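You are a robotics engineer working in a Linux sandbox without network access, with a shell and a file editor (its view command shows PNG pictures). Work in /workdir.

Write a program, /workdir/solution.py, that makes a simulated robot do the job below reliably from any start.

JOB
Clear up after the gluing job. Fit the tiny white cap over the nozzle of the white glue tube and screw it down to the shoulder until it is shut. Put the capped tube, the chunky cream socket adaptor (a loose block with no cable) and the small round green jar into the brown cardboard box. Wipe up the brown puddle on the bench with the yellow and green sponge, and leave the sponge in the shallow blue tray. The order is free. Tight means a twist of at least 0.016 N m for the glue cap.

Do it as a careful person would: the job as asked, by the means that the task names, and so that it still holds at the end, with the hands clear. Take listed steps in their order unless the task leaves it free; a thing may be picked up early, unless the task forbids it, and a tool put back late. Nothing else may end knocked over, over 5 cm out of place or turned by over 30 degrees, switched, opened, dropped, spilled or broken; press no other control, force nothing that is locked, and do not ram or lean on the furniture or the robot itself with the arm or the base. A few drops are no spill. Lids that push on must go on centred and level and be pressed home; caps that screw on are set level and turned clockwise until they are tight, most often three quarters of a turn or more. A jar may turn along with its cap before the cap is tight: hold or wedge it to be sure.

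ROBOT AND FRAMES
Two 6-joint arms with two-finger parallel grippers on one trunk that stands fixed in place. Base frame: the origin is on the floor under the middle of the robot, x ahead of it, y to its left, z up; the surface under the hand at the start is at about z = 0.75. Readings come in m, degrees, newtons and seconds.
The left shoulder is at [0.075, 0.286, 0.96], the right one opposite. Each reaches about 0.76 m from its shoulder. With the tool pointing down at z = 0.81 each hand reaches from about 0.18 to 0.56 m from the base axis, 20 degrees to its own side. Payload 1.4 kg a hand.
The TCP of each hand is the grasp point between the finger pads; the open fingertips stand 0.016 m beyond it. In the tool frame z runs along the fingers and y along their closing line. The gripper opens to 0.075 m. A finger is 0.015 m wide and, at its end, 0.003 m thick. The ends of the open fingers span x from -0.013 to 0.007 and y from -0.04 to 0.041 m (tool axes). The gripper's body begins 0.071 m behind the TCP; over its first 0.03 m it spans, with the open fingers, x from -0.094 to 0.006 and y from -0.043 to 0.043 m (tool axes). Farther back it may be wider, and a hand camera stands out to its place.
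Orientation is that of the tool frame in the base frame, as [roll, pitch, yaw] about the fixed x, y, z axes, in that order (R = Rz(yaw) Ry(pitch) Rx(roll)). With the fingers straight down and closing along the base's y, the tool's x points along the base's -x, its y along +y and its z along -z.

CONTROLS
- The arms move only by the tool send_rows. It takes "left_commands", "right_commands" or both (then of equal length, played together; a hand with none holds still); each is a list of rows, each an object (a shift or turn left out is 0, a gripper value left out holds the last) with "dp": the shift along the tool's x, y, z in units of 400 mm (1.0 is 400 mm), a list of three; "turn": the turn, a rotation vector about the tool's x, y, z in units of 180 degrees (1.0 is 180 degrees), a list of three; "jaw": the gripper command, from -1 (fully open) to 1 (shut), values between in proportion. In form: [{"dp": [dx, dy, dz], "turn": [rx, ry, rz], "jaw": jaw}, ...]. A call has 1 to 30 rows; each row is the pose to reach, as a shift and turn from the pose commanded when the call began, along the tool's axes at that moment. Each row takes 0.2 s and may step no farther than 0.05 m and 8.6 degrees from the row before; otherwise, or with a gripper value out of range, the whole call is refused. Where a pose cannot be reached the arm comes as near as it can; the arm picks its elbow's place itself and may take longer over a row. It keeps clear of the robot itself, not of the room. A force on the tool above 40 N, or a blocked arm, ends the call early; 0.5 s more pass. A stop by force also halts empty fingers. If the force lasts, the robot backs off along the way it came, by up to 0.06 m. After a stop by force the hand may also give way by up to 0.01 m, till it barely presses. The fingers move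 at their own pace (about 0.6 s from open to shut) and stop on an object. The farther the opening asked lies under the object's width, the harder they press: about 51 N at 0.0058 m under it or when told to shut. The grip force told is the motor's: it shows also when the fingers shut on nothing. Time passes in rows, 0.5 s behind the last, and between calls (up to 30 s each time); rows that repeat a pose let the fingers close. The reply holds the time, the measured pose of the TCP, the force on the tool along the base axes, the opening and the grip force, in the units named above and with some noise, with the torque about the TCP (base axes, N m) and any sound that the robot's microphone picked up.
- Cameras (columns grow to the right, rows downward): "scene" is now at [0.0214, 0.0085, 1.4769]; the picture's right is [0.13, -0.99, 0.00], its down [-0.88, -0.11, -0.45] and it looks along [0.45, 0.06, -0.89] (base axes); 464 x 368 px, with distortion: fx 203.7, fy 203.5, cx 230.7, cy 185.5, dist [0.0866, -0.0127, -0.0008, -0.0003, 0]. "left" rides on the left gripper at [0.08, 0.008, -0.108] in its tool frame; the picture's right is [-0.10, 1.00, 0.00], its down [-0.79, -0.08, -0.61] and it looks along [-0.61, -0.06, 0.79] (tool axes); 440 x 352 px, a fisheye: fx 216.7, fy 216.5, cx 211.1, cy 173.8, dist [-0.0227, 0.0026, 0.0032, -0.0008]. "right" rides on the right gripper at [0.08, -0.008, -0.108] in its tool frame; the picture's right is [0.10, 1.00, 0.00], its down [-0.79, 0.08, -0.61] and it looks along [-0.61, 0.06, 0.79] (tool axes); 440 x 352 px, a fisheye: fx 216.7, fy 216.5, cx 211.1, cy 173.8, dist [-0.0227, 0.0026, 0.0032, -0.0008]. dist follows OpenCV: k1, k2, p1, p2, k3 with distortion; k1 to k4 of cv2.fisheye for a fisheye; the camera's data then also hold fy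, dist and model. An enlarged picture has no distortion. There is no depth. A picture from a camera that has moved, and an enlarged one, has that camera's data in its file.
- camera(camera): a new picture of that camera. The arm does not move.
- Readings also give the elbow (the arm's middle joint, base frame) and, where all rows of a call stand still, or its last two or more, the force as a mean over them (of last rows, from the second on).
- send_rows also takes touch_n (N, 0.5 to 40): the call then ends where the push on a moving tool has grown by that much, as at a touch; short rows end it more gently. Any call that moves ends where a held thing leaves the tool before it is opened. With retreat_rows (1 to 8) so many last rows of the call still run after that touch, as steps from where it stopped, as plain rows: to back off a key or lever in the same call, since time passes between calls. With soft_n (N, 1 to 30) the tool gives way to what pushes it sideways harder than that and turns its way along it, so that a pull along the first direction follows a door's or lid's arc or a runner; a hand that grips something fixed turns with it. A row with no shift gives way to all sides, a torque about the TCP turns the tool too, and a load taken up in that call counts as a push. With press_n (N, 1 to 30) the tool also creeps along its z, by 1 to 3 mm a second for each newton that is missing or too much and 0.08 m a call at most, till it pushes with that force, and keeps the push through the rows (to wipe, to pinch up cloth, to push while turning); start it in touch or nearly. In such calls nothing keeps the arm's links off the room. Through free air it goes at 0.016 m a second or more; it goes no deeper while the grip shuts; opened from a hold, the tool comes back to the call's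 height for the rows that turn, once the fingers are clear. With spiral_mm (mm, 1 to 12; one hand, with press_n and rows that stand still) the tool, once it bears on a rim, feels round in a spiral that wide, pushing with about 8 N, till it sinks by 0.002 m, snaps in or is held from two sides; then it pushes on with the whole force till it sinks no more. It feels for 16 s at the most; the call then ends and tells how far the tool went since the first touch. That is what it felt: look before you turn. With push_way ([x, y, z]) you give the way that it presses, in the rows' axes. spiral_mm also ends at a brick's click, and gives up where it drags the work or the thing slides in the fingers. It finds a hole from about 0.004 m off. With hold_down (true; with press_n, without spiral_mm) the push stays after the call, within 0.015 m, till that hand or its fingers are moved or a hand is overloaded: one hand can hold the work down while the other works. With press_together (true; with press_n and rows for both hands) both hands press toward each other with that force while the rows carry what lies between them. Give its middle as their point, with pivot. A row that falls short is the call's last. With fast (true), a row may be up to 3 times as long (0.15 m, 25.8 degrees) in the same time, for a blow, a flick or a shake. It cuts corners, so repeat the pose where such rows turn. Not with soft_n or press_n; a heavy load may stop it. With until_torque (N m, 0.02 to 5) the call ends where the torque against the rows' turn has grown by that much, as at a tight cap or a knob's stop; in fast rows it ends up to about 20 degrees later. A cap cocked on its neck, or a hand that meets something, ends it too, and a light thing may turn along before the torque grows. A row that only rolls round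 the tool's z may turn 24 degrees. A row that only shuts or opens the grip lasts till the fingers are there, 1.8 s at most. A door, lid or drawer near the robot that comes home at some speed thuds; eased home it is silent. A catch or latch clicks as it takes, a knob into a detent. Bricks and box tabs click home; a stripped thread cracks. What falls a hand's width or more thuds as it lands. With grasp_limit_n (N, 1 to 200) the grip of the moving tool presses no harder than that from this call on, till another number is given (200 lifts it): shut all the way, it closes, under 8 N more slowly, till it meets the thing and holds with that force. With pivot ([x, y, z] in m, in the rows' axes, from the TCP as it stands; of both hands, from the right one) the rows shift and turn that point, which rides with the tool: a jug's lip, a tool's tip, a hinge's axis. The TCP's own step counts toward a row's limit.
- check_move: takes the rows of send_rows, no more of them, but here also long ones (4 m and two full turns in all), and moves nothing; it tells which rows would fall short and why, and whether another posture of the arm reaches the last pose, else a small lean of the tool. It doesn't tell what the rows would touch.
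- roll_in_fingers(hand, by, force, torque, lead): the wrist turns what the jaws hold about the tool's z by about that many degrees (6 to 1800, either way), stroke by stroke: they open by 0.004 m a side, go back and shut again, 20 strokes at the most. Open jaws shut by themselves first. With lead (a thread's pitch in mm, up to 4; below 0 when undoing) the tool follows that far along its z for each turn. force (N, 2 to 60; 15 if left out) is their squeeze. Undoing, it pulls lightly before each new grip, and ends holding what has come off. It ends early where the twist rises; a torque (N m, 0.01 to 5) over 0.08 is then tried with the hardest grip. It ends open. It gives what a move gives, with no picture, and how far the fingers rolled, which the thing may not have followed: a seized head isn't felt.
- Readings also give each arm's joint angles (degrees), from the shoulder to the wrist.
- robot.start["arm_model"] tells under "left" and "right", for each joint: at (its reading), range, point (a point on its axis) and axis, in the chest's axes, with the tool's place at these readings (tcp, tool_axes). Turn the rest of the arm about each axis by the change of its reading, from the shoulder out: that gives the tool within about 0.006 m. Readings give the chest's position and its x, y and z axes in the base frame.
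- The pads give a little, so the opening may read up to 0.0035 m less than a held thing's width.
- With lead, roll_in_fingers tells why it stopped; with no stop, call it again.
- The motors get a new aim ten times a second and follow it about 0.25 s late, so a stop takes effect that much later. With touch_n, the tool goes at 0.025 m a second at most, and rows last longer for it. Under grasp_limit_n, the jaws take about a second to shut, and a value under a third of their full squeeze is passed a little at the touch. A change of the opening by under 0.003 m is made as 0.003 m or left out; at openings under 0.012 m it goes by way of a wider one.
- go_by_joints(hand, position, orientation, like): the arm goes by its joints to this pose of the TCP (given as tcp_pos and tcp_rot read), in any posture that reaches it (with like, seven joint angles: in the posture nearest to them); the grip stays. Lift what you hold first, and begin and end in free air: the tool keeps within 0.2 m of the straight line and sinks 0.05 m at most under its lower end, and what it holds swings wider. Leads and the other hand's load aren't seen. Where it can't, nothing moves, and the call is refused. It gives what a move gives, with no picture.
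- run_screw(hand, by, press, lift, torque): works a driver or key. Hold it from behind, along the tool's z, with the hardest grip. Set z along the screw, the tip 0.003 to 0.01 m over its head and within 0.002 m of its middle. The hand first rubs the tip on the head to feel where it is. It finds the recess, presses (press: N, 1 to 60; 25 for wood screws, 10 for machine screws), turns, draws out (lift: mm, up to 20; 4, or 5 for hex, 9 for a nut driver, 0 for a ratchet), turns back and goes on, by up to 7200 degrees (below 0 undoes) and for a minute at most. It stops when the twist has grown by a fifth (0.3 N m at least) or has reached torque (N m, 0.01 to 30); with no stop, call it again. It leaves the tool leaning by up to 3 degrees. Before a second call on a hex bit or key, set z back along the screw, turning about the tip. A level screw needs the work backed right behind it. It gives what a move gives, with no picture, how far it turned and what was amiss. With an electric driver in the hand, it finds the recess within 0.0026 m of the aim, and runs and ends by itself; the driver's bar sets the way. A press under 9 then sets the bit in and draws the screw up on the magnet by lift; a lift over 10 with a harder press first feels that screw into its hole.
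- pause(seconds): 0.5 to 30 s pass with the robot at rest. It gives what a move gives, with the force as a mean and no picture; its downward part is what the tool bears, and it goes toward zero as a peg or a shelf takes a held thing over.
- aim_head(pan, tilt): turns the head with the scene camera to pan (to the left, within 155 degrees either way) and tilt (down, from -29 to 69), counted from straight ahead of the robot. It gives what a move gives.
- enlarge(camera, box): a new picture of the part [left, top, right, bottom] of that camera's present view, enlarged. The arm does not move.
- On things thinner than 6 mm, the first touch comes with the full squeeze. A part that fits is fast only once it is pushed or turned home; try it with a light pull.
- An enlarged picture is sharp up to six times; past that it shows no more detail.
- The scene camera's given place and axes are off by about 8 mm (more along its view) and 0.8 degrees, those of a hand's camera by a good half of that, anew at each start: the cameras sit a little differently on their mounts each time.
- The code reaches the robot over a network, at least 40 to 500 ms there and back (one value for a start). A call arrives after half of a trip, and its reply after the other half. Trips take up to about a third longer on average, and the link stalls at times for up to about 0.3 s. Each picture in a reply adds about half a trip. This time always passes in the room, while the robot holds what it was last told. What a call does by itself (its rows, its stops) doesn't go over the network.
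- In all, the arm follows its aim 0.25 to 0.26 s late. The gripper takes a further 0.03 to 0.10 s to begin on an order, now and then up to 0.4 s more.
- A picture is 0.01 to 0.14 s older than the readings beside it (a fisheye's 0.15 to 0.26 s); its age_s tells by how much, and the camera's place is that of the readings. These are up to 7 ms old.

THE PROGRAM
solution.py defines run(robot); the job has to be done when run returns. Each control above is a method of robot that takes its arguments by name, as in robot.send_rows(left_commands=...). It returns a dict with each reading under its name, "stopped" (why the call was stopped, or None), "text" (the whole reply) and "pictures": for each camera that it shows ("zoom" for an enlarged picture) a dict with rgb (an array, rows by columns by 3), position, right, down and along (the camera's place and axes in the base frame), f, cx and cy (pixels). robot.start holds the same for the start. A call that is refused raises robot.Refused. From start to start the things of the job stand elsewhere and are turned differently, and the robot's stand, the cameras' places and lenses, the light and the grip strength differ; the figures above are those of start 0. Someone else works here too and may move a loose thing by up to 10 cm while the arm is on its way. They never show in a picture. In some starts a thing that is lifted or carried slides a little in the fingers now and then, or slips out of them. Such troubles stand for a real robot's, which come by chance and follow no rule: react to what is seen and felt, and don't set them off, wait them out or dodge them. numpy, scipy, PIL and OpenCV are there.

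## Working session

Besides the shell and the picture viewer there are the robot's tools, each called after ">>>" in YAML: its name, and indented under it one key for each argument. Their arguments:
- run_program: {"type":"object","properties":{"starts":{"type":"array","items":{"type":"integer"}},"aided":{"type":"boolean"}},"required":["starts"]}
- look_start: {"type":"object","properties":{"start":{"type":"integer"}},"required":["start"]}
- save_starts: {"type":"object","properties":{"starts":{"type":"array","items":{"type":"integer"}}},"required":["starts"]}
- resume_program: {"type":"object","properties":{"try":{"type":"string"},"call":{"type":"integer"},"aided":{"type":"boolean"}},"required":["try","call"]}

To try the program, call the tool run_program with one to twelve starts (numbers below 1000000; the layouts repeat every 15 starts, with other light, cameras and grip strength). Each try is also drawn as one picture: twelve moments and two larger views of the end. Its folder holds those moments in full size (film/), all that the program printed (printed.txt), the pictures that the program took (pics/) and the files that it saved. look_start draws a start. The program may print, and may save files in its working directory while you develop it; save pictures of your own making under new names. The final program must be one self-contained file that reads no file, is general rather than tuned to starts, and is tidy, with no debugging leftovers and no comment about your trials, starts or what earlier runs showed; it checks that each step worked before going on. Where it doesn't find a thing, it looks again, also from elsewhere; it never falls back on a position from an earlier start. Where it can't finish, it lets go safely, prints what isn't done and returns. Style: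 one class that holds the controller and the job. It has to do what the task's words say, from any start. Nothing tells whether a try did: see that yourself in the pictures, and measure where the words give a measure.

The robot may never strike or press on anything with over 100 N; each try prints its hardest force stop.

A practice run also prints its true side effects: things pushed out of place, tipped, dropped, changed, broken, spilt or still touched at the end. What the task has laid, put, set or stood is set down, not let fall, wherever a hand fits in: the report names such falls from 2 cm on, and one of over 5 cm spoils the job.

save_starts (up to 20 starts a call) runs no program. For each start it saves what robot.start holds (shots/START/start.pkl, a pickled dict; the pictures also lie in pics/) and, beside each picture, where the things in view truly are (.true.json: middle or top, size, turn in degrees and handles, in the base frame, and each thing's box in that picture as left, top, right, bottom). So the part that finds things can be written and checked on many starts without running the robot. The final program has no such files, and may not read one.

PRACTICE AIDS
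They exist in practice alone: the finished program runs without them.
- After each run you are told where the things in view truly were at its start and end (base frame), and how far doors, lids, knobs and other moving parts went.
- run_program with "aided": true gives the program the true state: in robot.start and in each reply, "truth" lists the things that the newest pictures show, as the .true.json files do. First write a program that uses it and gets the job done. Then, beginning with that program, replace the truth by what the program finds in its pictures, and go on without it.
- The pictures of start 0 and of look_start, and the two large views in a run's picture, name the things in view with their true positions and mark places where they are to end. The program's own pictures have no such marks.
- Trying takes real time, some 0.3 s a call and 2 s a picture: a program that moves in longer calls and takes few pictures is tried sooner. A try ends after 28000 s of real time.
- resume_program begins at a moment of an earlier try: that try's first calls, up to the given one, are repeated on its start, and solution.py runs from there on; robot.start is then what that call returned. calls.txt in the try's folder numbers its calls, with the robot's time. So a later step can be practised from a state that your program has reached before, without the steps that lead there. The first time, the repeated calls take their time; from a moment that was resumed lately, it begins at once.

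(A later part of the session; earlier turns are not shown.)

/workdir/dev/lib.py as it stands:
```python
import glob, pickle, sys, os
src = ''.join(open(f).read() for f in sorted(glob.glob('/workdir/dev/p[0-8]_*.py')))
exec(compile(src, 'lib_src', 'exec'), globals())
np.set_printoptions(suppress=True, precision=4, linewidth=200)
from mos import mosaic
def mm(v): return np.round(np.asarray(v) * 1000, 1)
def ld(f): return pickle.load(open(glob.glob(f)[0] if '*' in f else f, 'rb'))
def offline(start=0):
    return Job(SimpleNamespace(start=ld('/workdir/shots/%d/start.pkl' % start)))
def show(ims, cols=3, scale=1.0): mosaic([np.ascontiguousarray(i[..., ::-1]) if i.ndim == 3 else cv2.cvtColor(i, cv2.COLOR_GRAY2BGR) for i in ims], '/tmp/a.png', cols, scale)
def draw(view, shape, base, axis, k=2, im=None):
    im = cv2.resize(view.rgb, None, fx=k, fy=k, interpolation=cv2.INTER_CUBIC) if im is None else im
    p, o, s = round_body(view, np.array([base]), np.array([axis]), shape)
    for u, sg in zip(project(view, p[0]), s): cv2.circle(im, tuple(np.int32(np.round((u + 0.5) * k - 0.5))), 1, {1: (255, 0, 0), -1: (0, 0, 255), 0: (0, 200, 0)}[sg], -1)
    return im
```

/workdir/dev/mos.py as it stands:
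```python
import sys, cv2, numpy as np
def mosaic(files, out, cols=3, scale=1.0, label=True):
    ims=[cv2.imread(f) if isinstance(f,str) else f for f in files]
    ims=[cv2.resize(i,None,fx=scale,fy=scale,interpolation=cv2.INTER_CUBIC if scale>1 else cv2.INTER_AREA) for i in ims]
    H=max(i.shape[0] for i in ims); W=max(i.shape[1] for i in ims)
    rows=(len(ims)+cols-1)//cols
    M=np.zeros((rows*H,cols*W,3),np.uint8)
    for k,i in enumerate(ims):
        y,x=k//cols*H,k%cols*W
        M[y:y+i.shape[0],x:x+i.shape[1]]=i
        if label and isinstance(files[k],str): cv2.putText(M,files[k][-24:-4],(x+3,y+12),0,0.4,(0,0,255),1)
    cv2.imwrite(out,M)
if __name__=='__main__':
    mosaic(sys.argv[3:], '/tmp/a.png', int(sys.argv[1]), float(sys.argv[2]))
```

```bash
cd /workdir/dev; ls; wc -l p*.py dev.py x_*.py lib.py; cat p0_head.py
```

```text
base.py
dev.py
e1.py
e10.py
e11.py
e2.py
e3.py
e4.py
e5.py
e6.py
e7.py
e8.py
e9.py
geo.py
kin.py
lib.py
mk.sh
mos.py
old
p0_head.py
p1_core.py
p2_fing.py
p3_move.py
p4_plan.py
t1.py
t2.py
t3.py
x_common.py
x_mate.py
  234 p0_head.py
  212 p1_core.py
   19 p2_fing.py
   70 p3_move.py
   26 p4_plan.py
   44 dev.py
   20 x_common.py
   61 x_mate.py
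   15 lib.py
  701 total
"""Clears a repair bench after a gluing job: caps the glue tube, boxes three things and wipes up a puddle.

Poses are (position, rotation matrix) pairs. The head camera's top view of the bench defines the working frame.
The arms' own readings are some degrees off, so each hand is located in that frame by matching what its camera
sees of the bench against the top view.
"""
from types import SimpleNamespace

import cv2
import numpy as np
from scipy import ndimage, optimize
from scipy.spatial.transform import Rotation

HANDS = ('left', 'right')
BENCH = 0.75
AREA = (0.20, 0.72, -0.58, 0.56)
PIXEL = 0.0008
UP = np.array([0.0, 0.0, 1.0])
DOWN = np.diag([-1.0, 1.0, -1.0])
PARK = {'left': (np.array([0.22, 0.47, 1.0]), DOWN), 'right': (np.array([0.22, -0.50, 1.0]), DOWN)}
FULL_OPENING = 0.075
TIP = 0.016
JOINT_LAG = np.radians([0.2, 0.68, 0.32, 0.25, 0.34, 0.3])
JOINT_SAG = np.radians([0.0, -0.1, -0.04, 0.0, 0.0, 0.0])
SIZE = {'tube': (0.112, 0.039, 0.026), 'cap': (0.012, 0.012, 0.019), 'adaptor': (0.084, 0.054, 0.038),
        'jar': (0.046, 0.046, 0.026), 'sponge': (0.09, 0.06, 0.032), 'tray': (0.11, 0.08, 0.018), 'box': (0.2, 0.17, 0.06)}
NECK_TOP, NEEDLE_TIP = 0.0094, 0.0231
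SHOULDER = [('rim', -1, 0, 12.8, -175, -15), ('rim', -1, 0, 12.8, 5, 165)]
NOZZLE_ABOVE = SHOULDER + [('rim', 1, 5.9, 4.4, -70, 70), ('rim', -1, 9.4, 4.4, -80, 80), ('wall', 1, 12, 1.15, 22, 0.75)]
NOZZLE_BELOW = [('rim', 0, 0, 13, -80, 80), ('rim', 0, 9.4, 4.4, -80, 80), ('wall', 0, 16, 1.0, 22.5, 0.72),
                ('rim', 0, 23.1, 0.7, -50, 50), ('wall', 0, -8, 13.4, -1, 13)]
CAP_STANDING = [('rim', -1, 4.2, 5.65, -140, 140), ('rim', -1, 19, 2.0, -180, 158), ('rim', 1, 7.1, 2.5, -80, 80),
                ('wall', 1, 8, 2.5, 17, 2.1)]
CAP_HELD = [('rim', 0, 0, 5.65, -75, 75), ('rim', 0, 23.8, 2.0, -180, 158)]
CAP_SIDE = [('wall', 0, 0.5, 5.65, 8.5, 5.65), ('rim', 0, 9, 5.65, -80, 80), ('rim', 0, 0, 5.65, -80, 80)]
CAP_MOUTH = [('rim', 1, 0, 4.45, -180, -10), ('rim', 1, 0, 4.45, 0, 170), ('wall', 0, 0.5, 5.65, 8.5, 5.65),
             ('rim', 0, 9, 5.65, -80, 80)]


def unit(v):
    v = np.asarray(v, float)
    return v / np.linalg.norm(v, axis=-1, keepdims=True)


def rotation(vector):
    return Rotation.from_rotvec(np.reshape(vector, (-1, 3))).as_matrix().reshape(np.shape(vector) + (3,))


def rotvec(matrix):
    return Rotation.from_matrix(np.reshape(matrix, (-1, 3, 3))).as_rotvec().reshape(np.shape(matrix)[:-1])


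def turn(axis, degrees):
    return rotation(unit(axis) * np.radians(degrees)[..., None])


def heading(degrees):
    return turn(UP, degrees)[..., 0]


def frame(z, x):
    """The rotation with this z axis whose x axis lies nearest to x."""
    z = unit(z)
    x = unit(np.asarray(x, float) - z * np.dot(x, z))
    return np.array([x, np.cross(z, x), z]).T


def make_view(picture):
    axes = np.array([picture['right'], picture['down'], picture['along']]).T
    lens = np.array([[picture['f'], 0, picture['cx']], [0, picture.get('fy', picture['f']), picture['cy']], [0, 0, 1.0]])
    return SimpleNamespace(rgb=picture['rgb'], pos=np.array(picture['position'], float), lens=lens,
                           rot=Rotation.from_matrix(axes).as_matrix(), model=picture.get('model'),
                           dist=np.array(picture.get('dist', np.zeros(4)), float))


def placed(view, pos, rot):
    return SimpleNamespace(**{**vars(view), 'pos': pos, 'rot': rot})


def project(view, points):
    points = np.asarray(points, float)
    local = (points.reshape(-1, 3) - view.pos) @ view.rot
    k = view.dist
    if view.model == 'fisheye':
        r = np.hypot(local[:, 0], local[:, 1]) + 1e-12
        t = np.arctan2(r, local[:, 2])
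        xy = local[:, :2] * (t * np.polyval([k[3], k[2], k[1], k[0], 1], t * t) / r)[:, None]
    else:
        xy = local[:, :2] / np.maximum(local[:, 2:], 1e-6)
        if view.model:
            r2 = np.minimum((xy ** 2).sum(1), 4)
            xy = xy * np.polyval([k[1], k[0], 1], r2)[:, None]
    return (xy * np.diag(view.lens)[:2] + view.lens[:2, 2]).reshape(points.shape[:-1] + (2,))


def rays(view, pixels):
    pixels = np.asarray(pixels, float)
    undistort = cv2.fisheye.undistortPoints if view.model == 'fisheye' else cv2.undistortPoints
    flat = undistort(np.ascontiguousarray(pixels.reshape(-1, 1, 2)), view.lens, view.dist).reshape(-1, 2)
    return unit(np.c_[flat, np.ones(len(flat))] @ view.rot.T).reshape(pixels.shape[:-1] + (3,))


def on_plane(view, pixels, height):
    ray = rays(view, pixels)
    return view.pos + ray * (height - view.pos[2]) / ray[..., 2:]


def plan_points(pixels, area=AREA, pixel=PIXEL, height=BENCH):
    pixels = np.asarray(pixels, float)
    return np.stack([area[1] - pixels[..., 1] * pixel, area[3] - pixels[..., 0] * pixel,
                     np.full(pixels.shape[:-1], height)], -1)


def plan_pixels(points, area=AREA, pixel=PIXEL):
    points = np.asarray(points, float)
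    return np.stack([area[3] - points[..., 1], area[1] - points[..., 0]], -1) / pixel


def top_view(view, area=AREA, pixel=PIXEL, height=BENCH):
    """The picture laid onto a level plane, and the mask of the part that it covers."""
    rows, cols = round((area[1] - area[0]) / pixel), round((area[3] - area[2]) / pixel)
    grid = np.stack(np.meshgrid(np.arange(cols), np.arange(rows)), -1)
    uv = project(view, plan_points(grid, area, pixel, height)).astype(np.float32)
    seen = (uv > 1).all(-1) & (uv < np.array(view.rgb.shape[1::-1]) - 2).all(-1)
    uv[~seen] = -9
    return cv2.remap(view.rgb, uv[..., 0], uv[..., 1], cv2.INTER_CUBIC), seen


def gray(rgb):
    return cv2.cvtColor(rgb, cv2.COLOR_RGB2GRAY)


def sample(image, pixels):
    """The image's values at these pixels (any array shape, last axis u and v)."""
    flat = np.float32(pixels).reshape(-1, pixels.shape[-2], 2)
    values = cv2.remap(image, flat[..., 0], flat[..., 1], cv2.INTER_LINEAR, borderMode=cv2.BORDER_REPLICATE)
    return values.reshape(pixels.shape[:-1] + image.shape[2:])


def search(score, start, spread, rounds=14, count=300):
    """Maximises a score, which takes one parameter set per row, by narrowing a cloud of guesses."""
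    random = np.random.default_rng(0)
    mean, cover = np.array(start, float), np.diag(np.square(spread))
    best, top = mean, -np.inf
    for _ in range(rounds):
        guesses = mean + random.standard_normal((count, len(mean))) @ np.linalg.cholesky(cover).T
        guesses[0], guesses[1] = best, mean
        values = score(guesses)
        order = np.argsort(-values)[:count // 10]
        best, top = guesses[order[0]], values[order[0]]
        mean = guesses[order].mean(0)
        cover = 0.3 * cover + 0.7 * np.cov(guesses[order].T)
    return best, float(top)


def log_gray(view, blur):
    return cv2.GaussianBlur(np.log(np.float32(gray(view.rgb)) + 8), (0, 0), blur)


def contrast(view, image, points, outward, gap):
    """How much higher the image is just outside each edge point than just inside it."""
    return sample(image, project(view, points + outward * gap)) - sample(image, project(view, points - outward * gap))


def round_body(view, base, axis, shape, count=16):
    """Edge points, their outward directions and their signs for bodies of revolution, one per row of base and axis.

    A shape lists its edges in millimetres. A rim is (height, radius, from, to), in degrees from the side that faces
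    the camera; a wall is (height, radius, height, radius) and gives both sides of the outline. The sign is 1 where
    the outside is the brighter, -1 where it is the darker and 0 where it may be either.
    """
    side = unit(np.cross(axis, view.pos - base))[:, None]
    base, axis = base[:, None], axis[:, None]
    front = np.cross(side, axis)
    points, outward, signs = [], [], []
    for kind, sign, *sizes in shape:
        if kind == 'rim':
            angle = np.radians(np.linspace(sizes[2], sizes[3], count))[:, None]
            radial = np.cos(angle) * front + np.sin(angle) * side
            points.append(base + (sizes[0] * axis + sizes[1] * radial) / 1000)
            across = unit(np.cross(np.cross(axis, radial), points[-1] - view.pos))
            outward.append(across * np.sign((across * radial).sum(-1, keepdims=True)))
        else:
            profile = np.tile(np.linspace(sizes[:2], sizes[2:], count // 2), (2, 1)) / 1000
            outward.append(np.repeat([1, -1], count // 2)[:, None] * side)
            points.append(base + profile[:, :1] * axis + profile[:, 1:] * outward[-1])
        signs += [sign] * count
    return np.concatenate(points, 1), np.concatenate(outward, 1), np.array(signs)


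def edge_match(view, image, points, outward, signs, gap, scale=0.12):
    step = np.tanh(contrast(view, image, points, outward, gap) / scale)
    return np.where(signs, signs * step, np.abs(step) * 1.3 - 0.3).mean(-1)


def fit_round(view, shape, base, axis, spread, tilt, gaps=(0.001, 0.0003), scale=0.12):
    """Lays a body of revolution onto the picture, near a guess. Returns its base, its axis and the match, up to 1.

    The spread is the guess's uncertainty along the base axes, or a matrix whose rows are its main directions.
    """
    reach = spread if np.ndim(spread) == 2 else np.diag(np.broadcast_to(spread, 3))
    lean = frame(axis, view.rot[:, 0])[:, :2].T * np.radians(np.broadcast_to(tilt, 2))[:, None]
    change, width, count = np.zeros(5), 1.0, 1500

    def score(changes):
        edges = round_body(view, base + changes[:, :3] @ reach, unit(axis + changes[:, 3:] @ lean), shape)
        return edge_match(view, image, *edges, gap, scale) - 0.004 * (changes ** 2).sum(1)

    for gap in gaps:
        image = log_gray(view, 0.5 * gap * view.lens[0, 0] / np.linalg.norm(view.pos - base))
        narrow = np.minimum(width / np.maximum(np.linalg.norm(reach, axis=1), 1e-9), 1)
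        change, quality = search(score, change, np.r_[narrow, [1.0 if width == 1 else 0.5] * 2], 10, count)
        width, count = gap, 300
    return base + change[:3] @ reach, unit(axis + change[3:] @ lean), quality


def hand_points(opening):
    """Points on the outside of a hand, in its tool frame."""
    points = [(x, side * (opening / 2 + thick), z) for side in (1, -1)
              for z, thick, span in ((0.015, 0.003, (-0.004, 0.007)), (0.0, 0.006, (-0.013, 0.005)),
                                     (-0.02, 0.009, (-0.03, 0.0)), (-0.045, 0.012, (-0.055, -0.008))) for x in span]
    points += [(x, y, z) for x in (-0.094, -0.044, 0.006) for y in (-0.046, 0, 0.046) for z in (-0.071, -0.11)]
    points += [(x, y, z) for x, z in ((0.07, -0.098), (0.1, -0.125), (-0.044, -0.2)) for y in (-0.025, 0.025)]
    return np.array(points)


def block_distance(points, name, thing):
    """Distances from the block that a thing takes up, or from the walls of the box and the tray."""
    size = np.array(SIZE[name])
    beyond = np.abs((points - thing.pos - UP * size[2] / 2) @ turn(UP, thing.yaw)) - size / 2
    if name in ('box', 'tray'):
        inside = beyond[..., :2].max(-1, keepdims=True)
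        beyond[..., :2] = np.where(inside < 0, [1, 0] * (-inside - 0.004), beyond[..., :2])
    return np.linalg.norm(np.maximum(beyond, 0), axis=-1) + np.minimum(beyond.max(-1), 0)
```

```bash
cd /workdir/dev; cat p1_core.py p2_fing.py
```

```text
class Job:
    def __init__(self, robot):
        self.robot = robot
        self.state = dict(robot.start)
        self.command = {hand: self.reading(hand) for hand in HANDS}
        self.jaw = {hand: -1.0 for hand in HANDS}
        self.offset = {hand: (np.zeros(3), np.eye(3)) for hand in HANDS}
        self.arm = {hand: self.arm_model(hand) for hand in HANDS}
        self.eye = {hand: make_view(robot.start['pictures'][hand]) for hand in HANDS}
        self.mount = {}
        for hand, view in self.eye.items():
            pos, rot = self.reading(hand)
            self.mount[hand] = (rot.T @ (view.pos - pos), rot.T @ view.rot)
        self.sift = cv2.SIFT_create(contrastThreshold=0.01)
        self.things = {}

    # ---- arms

    def call(self, control, **arguments):
        reply = getattr(self.robot, control)(**arguments)
        self.state.update(reply)
        return reply

    def reading(self, hand):
        rot = Rotation.from_euler('xyz', self.state[hand + '_tcp_rot'], degrees=True).as_matrix()
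        return np.array(self.state[hand + '_tcp_pos'], float), rot

    def pose(self, hand):
        """Where the tool is in the working frame."""
        (pos, rot), (shift, twist) = self.reading(hand), self.offset[hand]
        return pos + shift, rot @ twist

    def as_read(self, hand, pos, rot):
        shift, twist = self.offset[hand]
        return np.asarray(pos, float) - shift, rot @ twist.T

    def width(self, hand):
        return self.state[hand + '_width']

    def arm_model(self, hand):
        model, chest = self.state['arm_model'][hand], np.array(self.state['chest position'])
        at, limits, points, axes = (np.delete(np.array(model[key]), 2, 0) for key in ('at', 'range', 'point', 'axis'))
        limits[2, 0] = 27.0
        return SimpleNamespace(at=np.radians(at), limits=np.radians(limits), points=points + chest, axes=unit(axes),
                               pos=model['tcp'] + chest,
                               rot=Rotation.from_matrix(np.array(model['tool_axes']).T).as_matrix())

    def forward(self, hand, angles):
        """The tool's position and rotation, and each joint's point and axis, for one or many sets of angles."""
        arm, points, axes = self.arm[hand], [], []
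        steps = rotation((angles - arm.at)[..., None] * arm.axes)
        rot, shift = np.broadcast_to(np.eye(3), angles.shape[:-1] + (3, 3)), 0.0
        for joint, (point, axis) in enumerate(zip(arm.points, arm.axes)):
            points.append(rot @ point + shift)
            axes.append(rot @ axis)
            rot = rot @ steps[..., joint, :, :]
            shift = points[-1] - rot @ point
        return rot @ arm.pos + shift, rot @ arm.rot, np.stack(points, -2), np.stack(axes, -2)

    def inverse(self, hand, pos, rot, angles):
        """Joint angles, near the given ones, at which the tool reads so, and whether they get there."""
        for _ in range(25):
            at, now, points, axes = self.forward(hand, angles)
            error = np.concatenate([pos - at, 0.2 * rotvec(rot @ np.swapaxes(now, -1, -2))], -1)
            reached = np.linalg.norm(error, axis=-1) < 5e-5
            if reached.all():
                break
            effect = np.concatenate([np.cross(axes, at[..., None, :] - points), 0.2 * axes], -1)
            step = np.linalg.solve(effect @ np.swapaxes(effect, -1, -2) + 1e-5 * np.eye(6), effect @ error[..., None])[..., 0]
            step *= 0.5 / np.maximum(np.abs(step).max(-1, keepdims=True), 0.5)
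            angles = np.clip(angles + step, *self.arm[hand].limits.T)
        return angles, reached

    def solve(self, hand, pos, rot):
        """Joint angles for one or many working-frame poses, and whether each is within reach."""
        pos, rot = self.as_read(hand, pos, rot)
        out = pos - 0.2 * rot[..., 2] - 0.044 * rot[..., 0] - self.arm[hand].points[0]
        bearing = np.arctan2(out[..., 1], out[..., 0])
        roll = (bearing - np.arctan2(rot[..., 1, 1], rot[..., 0, 1]) + 1.5 * np.pi) % (2 * np.pi) - np.pi
        seed = np.radians([0, 45, 80, 45, 90, 0]) + np.zeros(bearing.shape + (6,))
        mirror = self.arm[hand].axes[0, 2]
        seed[..., 0], seed[..., 5] = mirror * bearing, mirror * np.clip(roll, -2, 2)
        return self.inverse(hand, pos, rot, seed)

    def angles(self, hand):
        """The joint angles at which the arm's model gives the tool's reading."""
        return self.inverse(hand, *self.reading(hand), np.radians(np.delete(self.state[hand + '_joint angles'], 2)))[0]

    def play(self, paths, **options):
        """Sends each hand along its list of (position, rotation, jaw), given as readings. Returns why it stopped."""
        length = max(map(len, paths.values()))
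        for first in range(0, length, 30):
            rows = {}
            for hand, path in paths.items():
                origin, axes = self.command[hand]
                part = (path + path[-1:] * length)[first:min(first + 30, length)]
                rows[hand + '_commands'] = [dict(dp=(axes.T @ (pos - origin) / 0.4).tolist(), jaw=float(jaw),
                                                 turn=(rotvec(axes.T @ rot) / np.pi).tolist()) for pos, rot, jaw in part]
                self.command[hand], self.jaw[hand] = part[-1][:2], part[-1][2]
            stopped = self.call('send_rows', **rows, **options)['stopped']
            for hand in paths:
                (pos, rot), (aim, axes) = self.reading(hand), self.command[hand]
                if stopped or np.linalg.norm(pos - aim) > 0.02 or np.linalg.norm(rotvec(rot.T @ axes)) > 0.06:
                    self.command[hand] = pos, rot
            if stopped:
                return stopped
        return None

    def line(self, hand, poses, step=0.04, opening=None):
        """Rows through these working-frame poses, in straight lines."""
        jaw = self.jaw[hand] if opening is None else 1 - 2 * np.clip(opening / FULL_OPENING, 0, 1)
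        path, (origin, axes) = [], self.command[hand]
        for pose in poses:
            pos, rot = self.as_read(hand, *pose)
            spin = rotvec(rot @ axes.T)
            count = int(max(np.linalg.norm(pos - origin) / step, np.degrees(np.linalg.norm(spin)) / 8)) + 1
            for part in np.arange(1, count + 1) / count:
                path.append((origin + (pos - origin) * part, cv2.Rodrigues(spin * part)[0] @ axes, jaw))
            origin, axes = pos, rot
        return path

    def move(self, hand, *poses, step=0.04, opening=None, **options):
        return self.play({hand: self.line(hand, poses, step, opening)}, **options)

    def grip(self, hand, opening, force=None):
        options = {} if force is None else {'grasp_limit_n': force}
        row = (*self.command[hand], 1 - 2 * np.clip(opening / FULL_OPENING, 0, 1))
        self.play({hand: [row] * 3}, **options)
        return self.width(hand)

    def park(self, *hands):
        self.play({hand: self.line(hand, [PARK[hand]]) for hand in hands})

    # ---- cameras

    def zoom(self, camera, box):
        return make_view(self.call('enlarge', camera=camera, box=[int(round(v)) for v in box])['pictures']['zoom'])

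    def head_zoom(self, points):
        """An enlarged head picture that holds these points."""
        uv = project(self.head, points)
        middle, half = (uv.min(0) + uv.max(0)) / 2, max(np.ptp(uv, axis=0).max() / 2, 38)
        size = np.array(self.head.rgb.shape[1::-1])
        return self.zoom('scene', np.r_[np.maximum(middle - half, 0), np.minimum(middle + half, size)])

    def survey(self):
        """Makes the top view of the bench."""
        self.call('aim_head', pan=0, tilt=58)
        self.head = make_view(self.call('camera', camera='scene')['pictures']['scene'])
        self.tiles, self.plan = [], None
        edges = np.linspace(AREA[2], AREA[3], 4)
        for index in (0, 2, 1):
            view = self.head_zoom([(x, y, BENCH) for x in (AREA[0] + 0.04, AREA[1]) for y in edges[index:index + 2]])
            image, seen = top_view(view)
            self.plan = image if self.plan is None else np.where(seen[..., None], image, self.plan)
            self.tiles.append(view)
        keys, self.descriptors = self.sift.detectAndCompute(gray(self.plan), None)
        self.landmarks = plan_points([key.pt for key in keys])
        dark = cv2.morphologyEx(np.uint8(gray(self.plan) < 0.45 * np.percentile(gray(self.plan), 75)), cv2.MORPH_OPEN, np.ones((45, 45)))
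        dark[round((AREA[1] - 0.5) / PIXEL):] = 0
        self.to_tall = cv2.distanceTransform(1 - dark, cv2.DIST_L2, 3) * PIXEL

    def hand_view(self, hand, target=None, half=110):
        """An enlarged picture of a hand's camera round a point, placed in the working frame."""
        whole = placed(self.eye[hand], *self.camera_pose(hand))
        size = np.array(whole.rgb.shape[1::-1])
        middle = np.clip(whole.lens[:2, 2] - (0, 60) if target is None else project(whole, target), half, size - half)
        return placed(self.zoom(hand, np.r_[middle - half, middle + half]), *self.camera_pose(hand))

    def camera_pose(self, hand):
        (pos, rot), (place, axes) = self.pose(hand), self.mount[hand]
        return pos + rot @ place, rot @ axes

    def register(self, hand, view):
        """Corrects the hand's pose, and the view's with it, by the bench marks that the view shows."""
        image, seen = top_view(view)
        if seen.sum() < 5000:
            return False
        keys, descriptors = self.sift.detectAndCompute(gray(image), cv2.erode(np.uint8(seen), np.ones((7, 7))))
        if len(keys) < 20:
            return False
        points = plan_points([key.pt for key in keys])
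        near = np.flatnonzero(((self.landmarks > points.min(0) - 0.04) & (self.landmarks < points.max(0) + 0.04)).all(1))
        pairs = cv2.BFMatcher().knnMatch(descriptors, self.descriptors[near], k=2)
        pairs = np.array([(p[0].queryIdx, near[p[0].trainIdx]) for p in pairs
                          if len(p) == 2 and p[0].distance < 0.85 * p[1].distance]).reshape(-1, 2).astype(int)
        points, marks = points[pairs[:, 0]], self.landmarks[pairs[:, 1]]
        close = np.linalg.norm(points - marks, axis=1) < 0.06
        if close.sum() < 20:
            return False
        points, marks = points[close], marks[close]
        agree = cv2.findHomography(points[:, :2], marks[:, :2], cv2.RANSAC, 0.0009)[1].ravel() > 0
        if agree.sum() < 20:
            return False
        local, marks = (points[agree] - view.pos) @ view.rot, marks[agree]

        def misfit(change):
            ray = local @ (cv2.Rodrigues(change[3:])[0] @ view.rot).T
            pos = view.pos + change[:3]
            hit = pos + ray * (BENCH - pos[2]) / ray[:, 2:]
            return np.r_[(hit - marks)[:, :2].ravel() / 0.0004, change[:3] / 0.01, change[3:] / 0.05]

        change = optimize.least_squares(misfit, np.zeros(6), loss='soft_l1', x_scale=0.01).x
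        if np.linalg.norm(change[:3]) > 0.04 or np.linalg.norm(change[3:]) > 0.2:
            return False
        view.pos, view.rot = view.pos + change[:3], cv2.Rodrigues(change[3:])[0] @ view.rot
        (place, axes), (pos, rot) = self.mount[hand], self.reading(hand)
        tool = view.rot @ axes.T
        self.offset[hand] = (view.pos - tool @ place - pos, rot.T @ tool)
        self.matched = int(agree.sum())
        return True

    def fit_fingers(self, hand, view):
        """The shift of the hand's camera, in tool axes, that lays the fingertips' outline onto the picture."""
        points, outward = [], []
        for sign in (1, -1):
            face = np.array([0.0, sign * (self.width(hand) / 2 + 0.0004), TIP])
            for first, last, normal in (((6.5, 0, 0), (-3, 0, 0), (0, -1, 0)),
                                        ((7.1, 0.3, 0), (7.1, 1.0, 0), (1, 0, 0)),
                                        ((7.6, 1.3, 0), (7.6, 2.1, 0), (1, 0, 0)),
                                        ((6.8, 3.15, 0), (5.5, 3.8, 0), (0.45, 0.9, 0))):
                points.append(face + np.linspace(first, last, 8) * (0.001, 0.001 * sign, 0.001))
                outward += [np.multiply(normal, (1, sign, 1))] * 8
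        points, outward = np.concatenate(points), np.array(outward)
        view, shift = placed(view, *self.mount[hand]), np.zeros(3)
        for gap, spread, count in ((0.0012, 0.004, 1500), (0.0004, 0.0007, 300)):
            image = log_gray(view, gap * 2000)
            shift, quality = search(lambda s: np.tanh(contrast(view, image, points - s[:, None], outward, gap) / 0.6).mean(1),
                                    shift, [spread] * 3, count=count)
        return shift, quality
```

```bash
cd /workdir/dev; cat p3_move.py p4_plan.py dev.py mk.sh lib.py
```

```text
    def swing(self, hand, pose, opening=None):
        """Rows to a pose along a straight line in joint space, but never under the straight line in space."""
        (goal, reached), start = self.solve(hand, *pose), self.angles(hand)
        (shift, twist), height, between = self.offset[hand], self.pose(hand)[0][2], []
        if reached:
            for part in np.linspace(0, 1, int(np.abs(goal - start).max() / 0.25) + 2)[1:-1]:
                pos, rot = self.forward(hand, start + (goal - start) * part)[:2]
                pos = pos + shift
                pos[2] = max(pos[2], height + (pose[0][2] - height) * part)
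                between.append((pos, rot @ twist))
        return self.line(hand, between + [pose], opening=opening)

    def steer(self, hand, poses, step=0.03, opening=None):
        """Rows in straight lines, with each joint led by the lag that its friction causes."""
        self.command[hand], held = self.reading(hand), self.command[hand]
        path, self.command[hand] = self.line(hand, poses, step, opening), held
        rows, last = [], self.angles(hand)
        for pos, rot, jaw in path:
            angles, reached = self.inverse(hand, pos, rot, last)
            if not reached:
                rows.append((pos, rot, jaw))
                continue
            lead = JOINT_LAG * np.clip((angles - last) / 0.002, -1, 1) + JOINT_SAG
            rows.append((*self.forward(hand, angles + lead)[:2], jaw))
            last = angles
        return self.spaced(hand, rows)

    def spaced(self, hand, rows):
        """The rows, with more of them between any that lie too far apart."""
        path, (origin, axes) = [], self.command[hand]
        for pos, rot, jaw in rows:
            spin = rotvec(rot @ axes.T)
            count = int(max(np.linalg.norm(pos - origin) / 0.048, np.degrees(np.linalg.norm(spin)) / 8.4)) + 1
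            path += [(origin + (pos - origin) * part, cv2.Rodrigues(spin * part)[0] @ axes, jaw)
                     for part in np.arange(1, count + 1) / count]
            origin, axes = pos, rot
        return path

    def glide(self, hand, *poses, step=0.03, opening=None, **options):
        return self.play({hand: self.steer(hand, poses, step, opening)}, **options)

    def trim(self, hand, pos, point=(0, 0, 0), across=0.0006, along=0.0015, tries=6):
        """Brings a point of the tool to a place with the shoulder and the wrist, which stick less than the elbow."""
        for _ in range(tries):
            now, rot = self.pose(hand)
            error = pos - now - rot @ point
            sideways, depth = np.linalg.norm((error @ rot)[:2]), abs(error @ rot[:, 2])
            if sideways < across and depth < along:
                break
            angles = self.angles(hand)
            at, _, points, axes = self.forward(hand, angles)
            effect = rot.T @ np.cross(axes, at + rot @ point - points).T
            used, rows = ([3, 4], [0, 1]) if depth < along else ([1, 3, 4], [0, 1, 2])
            change = np.zeros(6)
            change[used] = np.linalg.solve(effect[np.ix_(rows, used)], (error @ rot)[rows])
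            change = np.clip(change, -0.04, 0.04)
            lead = JOINT_LAG * np.clip(change / 0.001, -1, 1) + JOINT_SAG
            self.play({hand: self.spaced(hand, [(*self.forward(hand, angles + change + lead)[:2], self.jaw[hand])])})
        now, rot = self.pose(hand)
        return pos - now - rot @ point

    def calibrate(self, hand, view):
        shift, quality = self.fit_fingers(hand, view)
        self.mount[hand] = (self.mount[hand][0] + shift, self.mount[hand][1])
        print('  fingers', hand, mm(shift), quality)

    def fit_cap(self, view, guess, spread):
        base, _, quality = fit_round(view, CAP_STANDING, np.r_[guess[:2], BENCH], UP, (spread, spread, 0), 0)
        return base, quality

    # ---- planning

    def clearance(self, points, ignore=()):
        """How far each set of points stays from the things on the bench."""
        gaps = [block_distance(points, name, thing) for name, thing in self.things.items() if name not in ignore]
        tall = sample(self.to_tall, plan_pixels(points))
        return np.min(gaps + [np.hypot(tall, np.maximum(points[..., 2] - BENCH - 0.14, 0))], 0).min(-1)

    def strain(self, hand, pos, rot, opening, ignore=(), rise=0.07):
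        """Cost of working at each of these poses: it grows near other things and near the limits of the joints."""
        cost = 0.0
        for lift in (0, rise):
            angles, reached = self.solve(hand, pos + UP * lift, rot)
            room = np.degrees(np.abs(self.arm[hand].limits - angles[..., None]).min(-1))
            cost = cost + np.where(reached, 0, 100) + (np.maximum([8, 8, 28, 8, 8, 15] - room, 0) ** 2).sum(-1) / 500
        points = pos[..., None, :] + hand_points(opening) @ np.swapaxes(rot, -1, -2)
        gap = np.minimum(self.clearance(points, ignore), points[..., 16:, 2].min(-1) - BENCH)
        return cost + (np.maximum(0.02 - gap, 0) / 0.01) ** 3

    def grasps(self, bearings):
        """Tool rotations whose fingers close across these bearings, either way round, and the cost of their lean."""
        yaw, pitch, roll = (grid.ravel() for grid in np.meshgrid(np.add.outer(bearings, (0, 180)).ravel(),
                                                                 np.arange(-40, 41, 8), (-8, -4, 0, 4, 8)))
        rot = turn(UP, yaw) @ DOWN @ turn((1, 0, 0), roll) @ turn((0, 1, 0), pitch)
        return rot, (pitch / 30) ** 2 + (roll / 7) ** 2

import pickle, time
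np.set_printoptions(suppress=True, precision=4, linewidth=200)
def mm(v): return np.round(np.asarray(v) * 1000, 1)
class Dev(Job):
    count = 0
    verbose = True
    def __init__(self, robot):
        self.truth = {}
        self.note(robot.start)
        super().__init__(robot)
    def note(self, reply):
        for t in reply.get('truth') or []:
            if 'centre' in t: self.truth[t['name']] = t
    def call(self, control, **a):
        r = super().call(control, **a)
        self.count += 1
        self.note(r)
        if control not in ('enlarge', 'camera', 'aim_head') and self.verbose:
            hands = [h for h in HANDS if h + '_commands' in a or a.get('hand') == h]
            for h in hands:
                p, R = self.reading(h)
                print('#%d %.0fs %s %s' % (self.count, r['clock'], control, h[0]), 'at', mm(self.pose(h)[0]), 'err', mm(p - self.command[h][0]), 'F', r[h + '_ft_force'], 'w', r[h + '_width'], r[h + '_gripper_force'], r['stopped'] or '', {k: v for k, v in a.items() if 'commands' not in k} or '')
            extra = [l for l in r['text'].split('\n') if not l.startswith(('left_', 'right_', 'left joints', 'right joints', 'chest', 'head', 'clock'))]
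            if extra: print('    TEXT', extra)
        return r
    def register(self, hand, view):
        ok = super().register(hand, view)
        print('  reg', hand, ok and self.matched, mm(self.offset[hand][0]), np.degrees(rotvec(self.offset[hand][1])).round(2))
        return ok
    def keep(self, tag, **data):
        pickle.dump(dict(data, truth=dict(self.truth), pose={h: self.pose(h) for h in HANDS}, mount=dict(self.mount), state={k: v for k, v in self.state.items() if k not in ('pictures', 'text')}), open('k%03d_%s.pkl' % (self.count, tag), 'wb'))
    def tr(self, *names):
        for n in names:
            t = self.truth.get(n)
            if t: print('  truth', n, t['centre'], 'yaw', t.get('yaw'), 'tilt', t.get('tilt'), t.get('foot_top_z'))
    def checkpoint(self, **extra):
        d = {k: v for k, v in self.__dict__.items() if k not in ('robot', 'sift')}
        pickle.dump((d, extra), open('cp%03d.pkl' % self.count, 'wb')); print('checkpoint', self.count)
    @classmethod
    def resume(cls, robot, path):
        self = cls.__new__(cls); d, extra = pickle.load(open(path, 'rb'))
        self.__dict__.update(d); self.robot = robot; self.sift = cv2.SIFT_create(contrastThreshold=0.01)
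        return self, SimpleNamespace(**extra)
#!/bin/bash
cd /workdir/dev; cat p[0-8]_*.py dev.py "$@" > ../solution.py; python3 -m py_compile ../solution.py
import glob, pickle, sys, os
src = ''.join(open(f).read() for f in sorted(glob.glob('/workdir/dev/p[0-8]_*.py')))
exec(compile(src, 'lib_src', 'exec'), globals())
np.set_printoptions(suppress=True, precision=4, linewidth=200)
from mos import mosaic
def mm(v): return np.round(np.asarray(v) * 1000, 1)
def ld(f): return pickle.load(open(glob.glob(f)[0] if '*' in f else f, 'rb'))
def offline(start=0):
    return Job(SimpleNamespace(start=ld('/workdir/shots/%d/start.pkl' % start)))
def show(ims, cols=3, scale=1.0): mosaic([np.ascontiguousarray(i[..., ::-1]) if i.ndim == 3 else cv2.cvtColor(i, cv2.COLOR_GRAY2BGR) for i in ims], '/tmp/a.png', cols, scale)
def draw(view, shape, base, axis, k=2, im=None):
    im = cv2.resize(view.rgb, None, fx=k, fy=k, interpolation=cv2.INTER_CUBIC) if im is None else im
    p, o, s = round_body(view, np.array([base]), np.array([axis]), shape)
    for u, sg in zip(project(view, p[0]), s): cv2.circle(im, tuple(np.int32(np.round((u + 0.5) * k - 0.5))), 1, {1: (255, 0, 0), -1: (0, 0, 255), 0: (0, 200, 0)}[sg], -1)
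    return im
```

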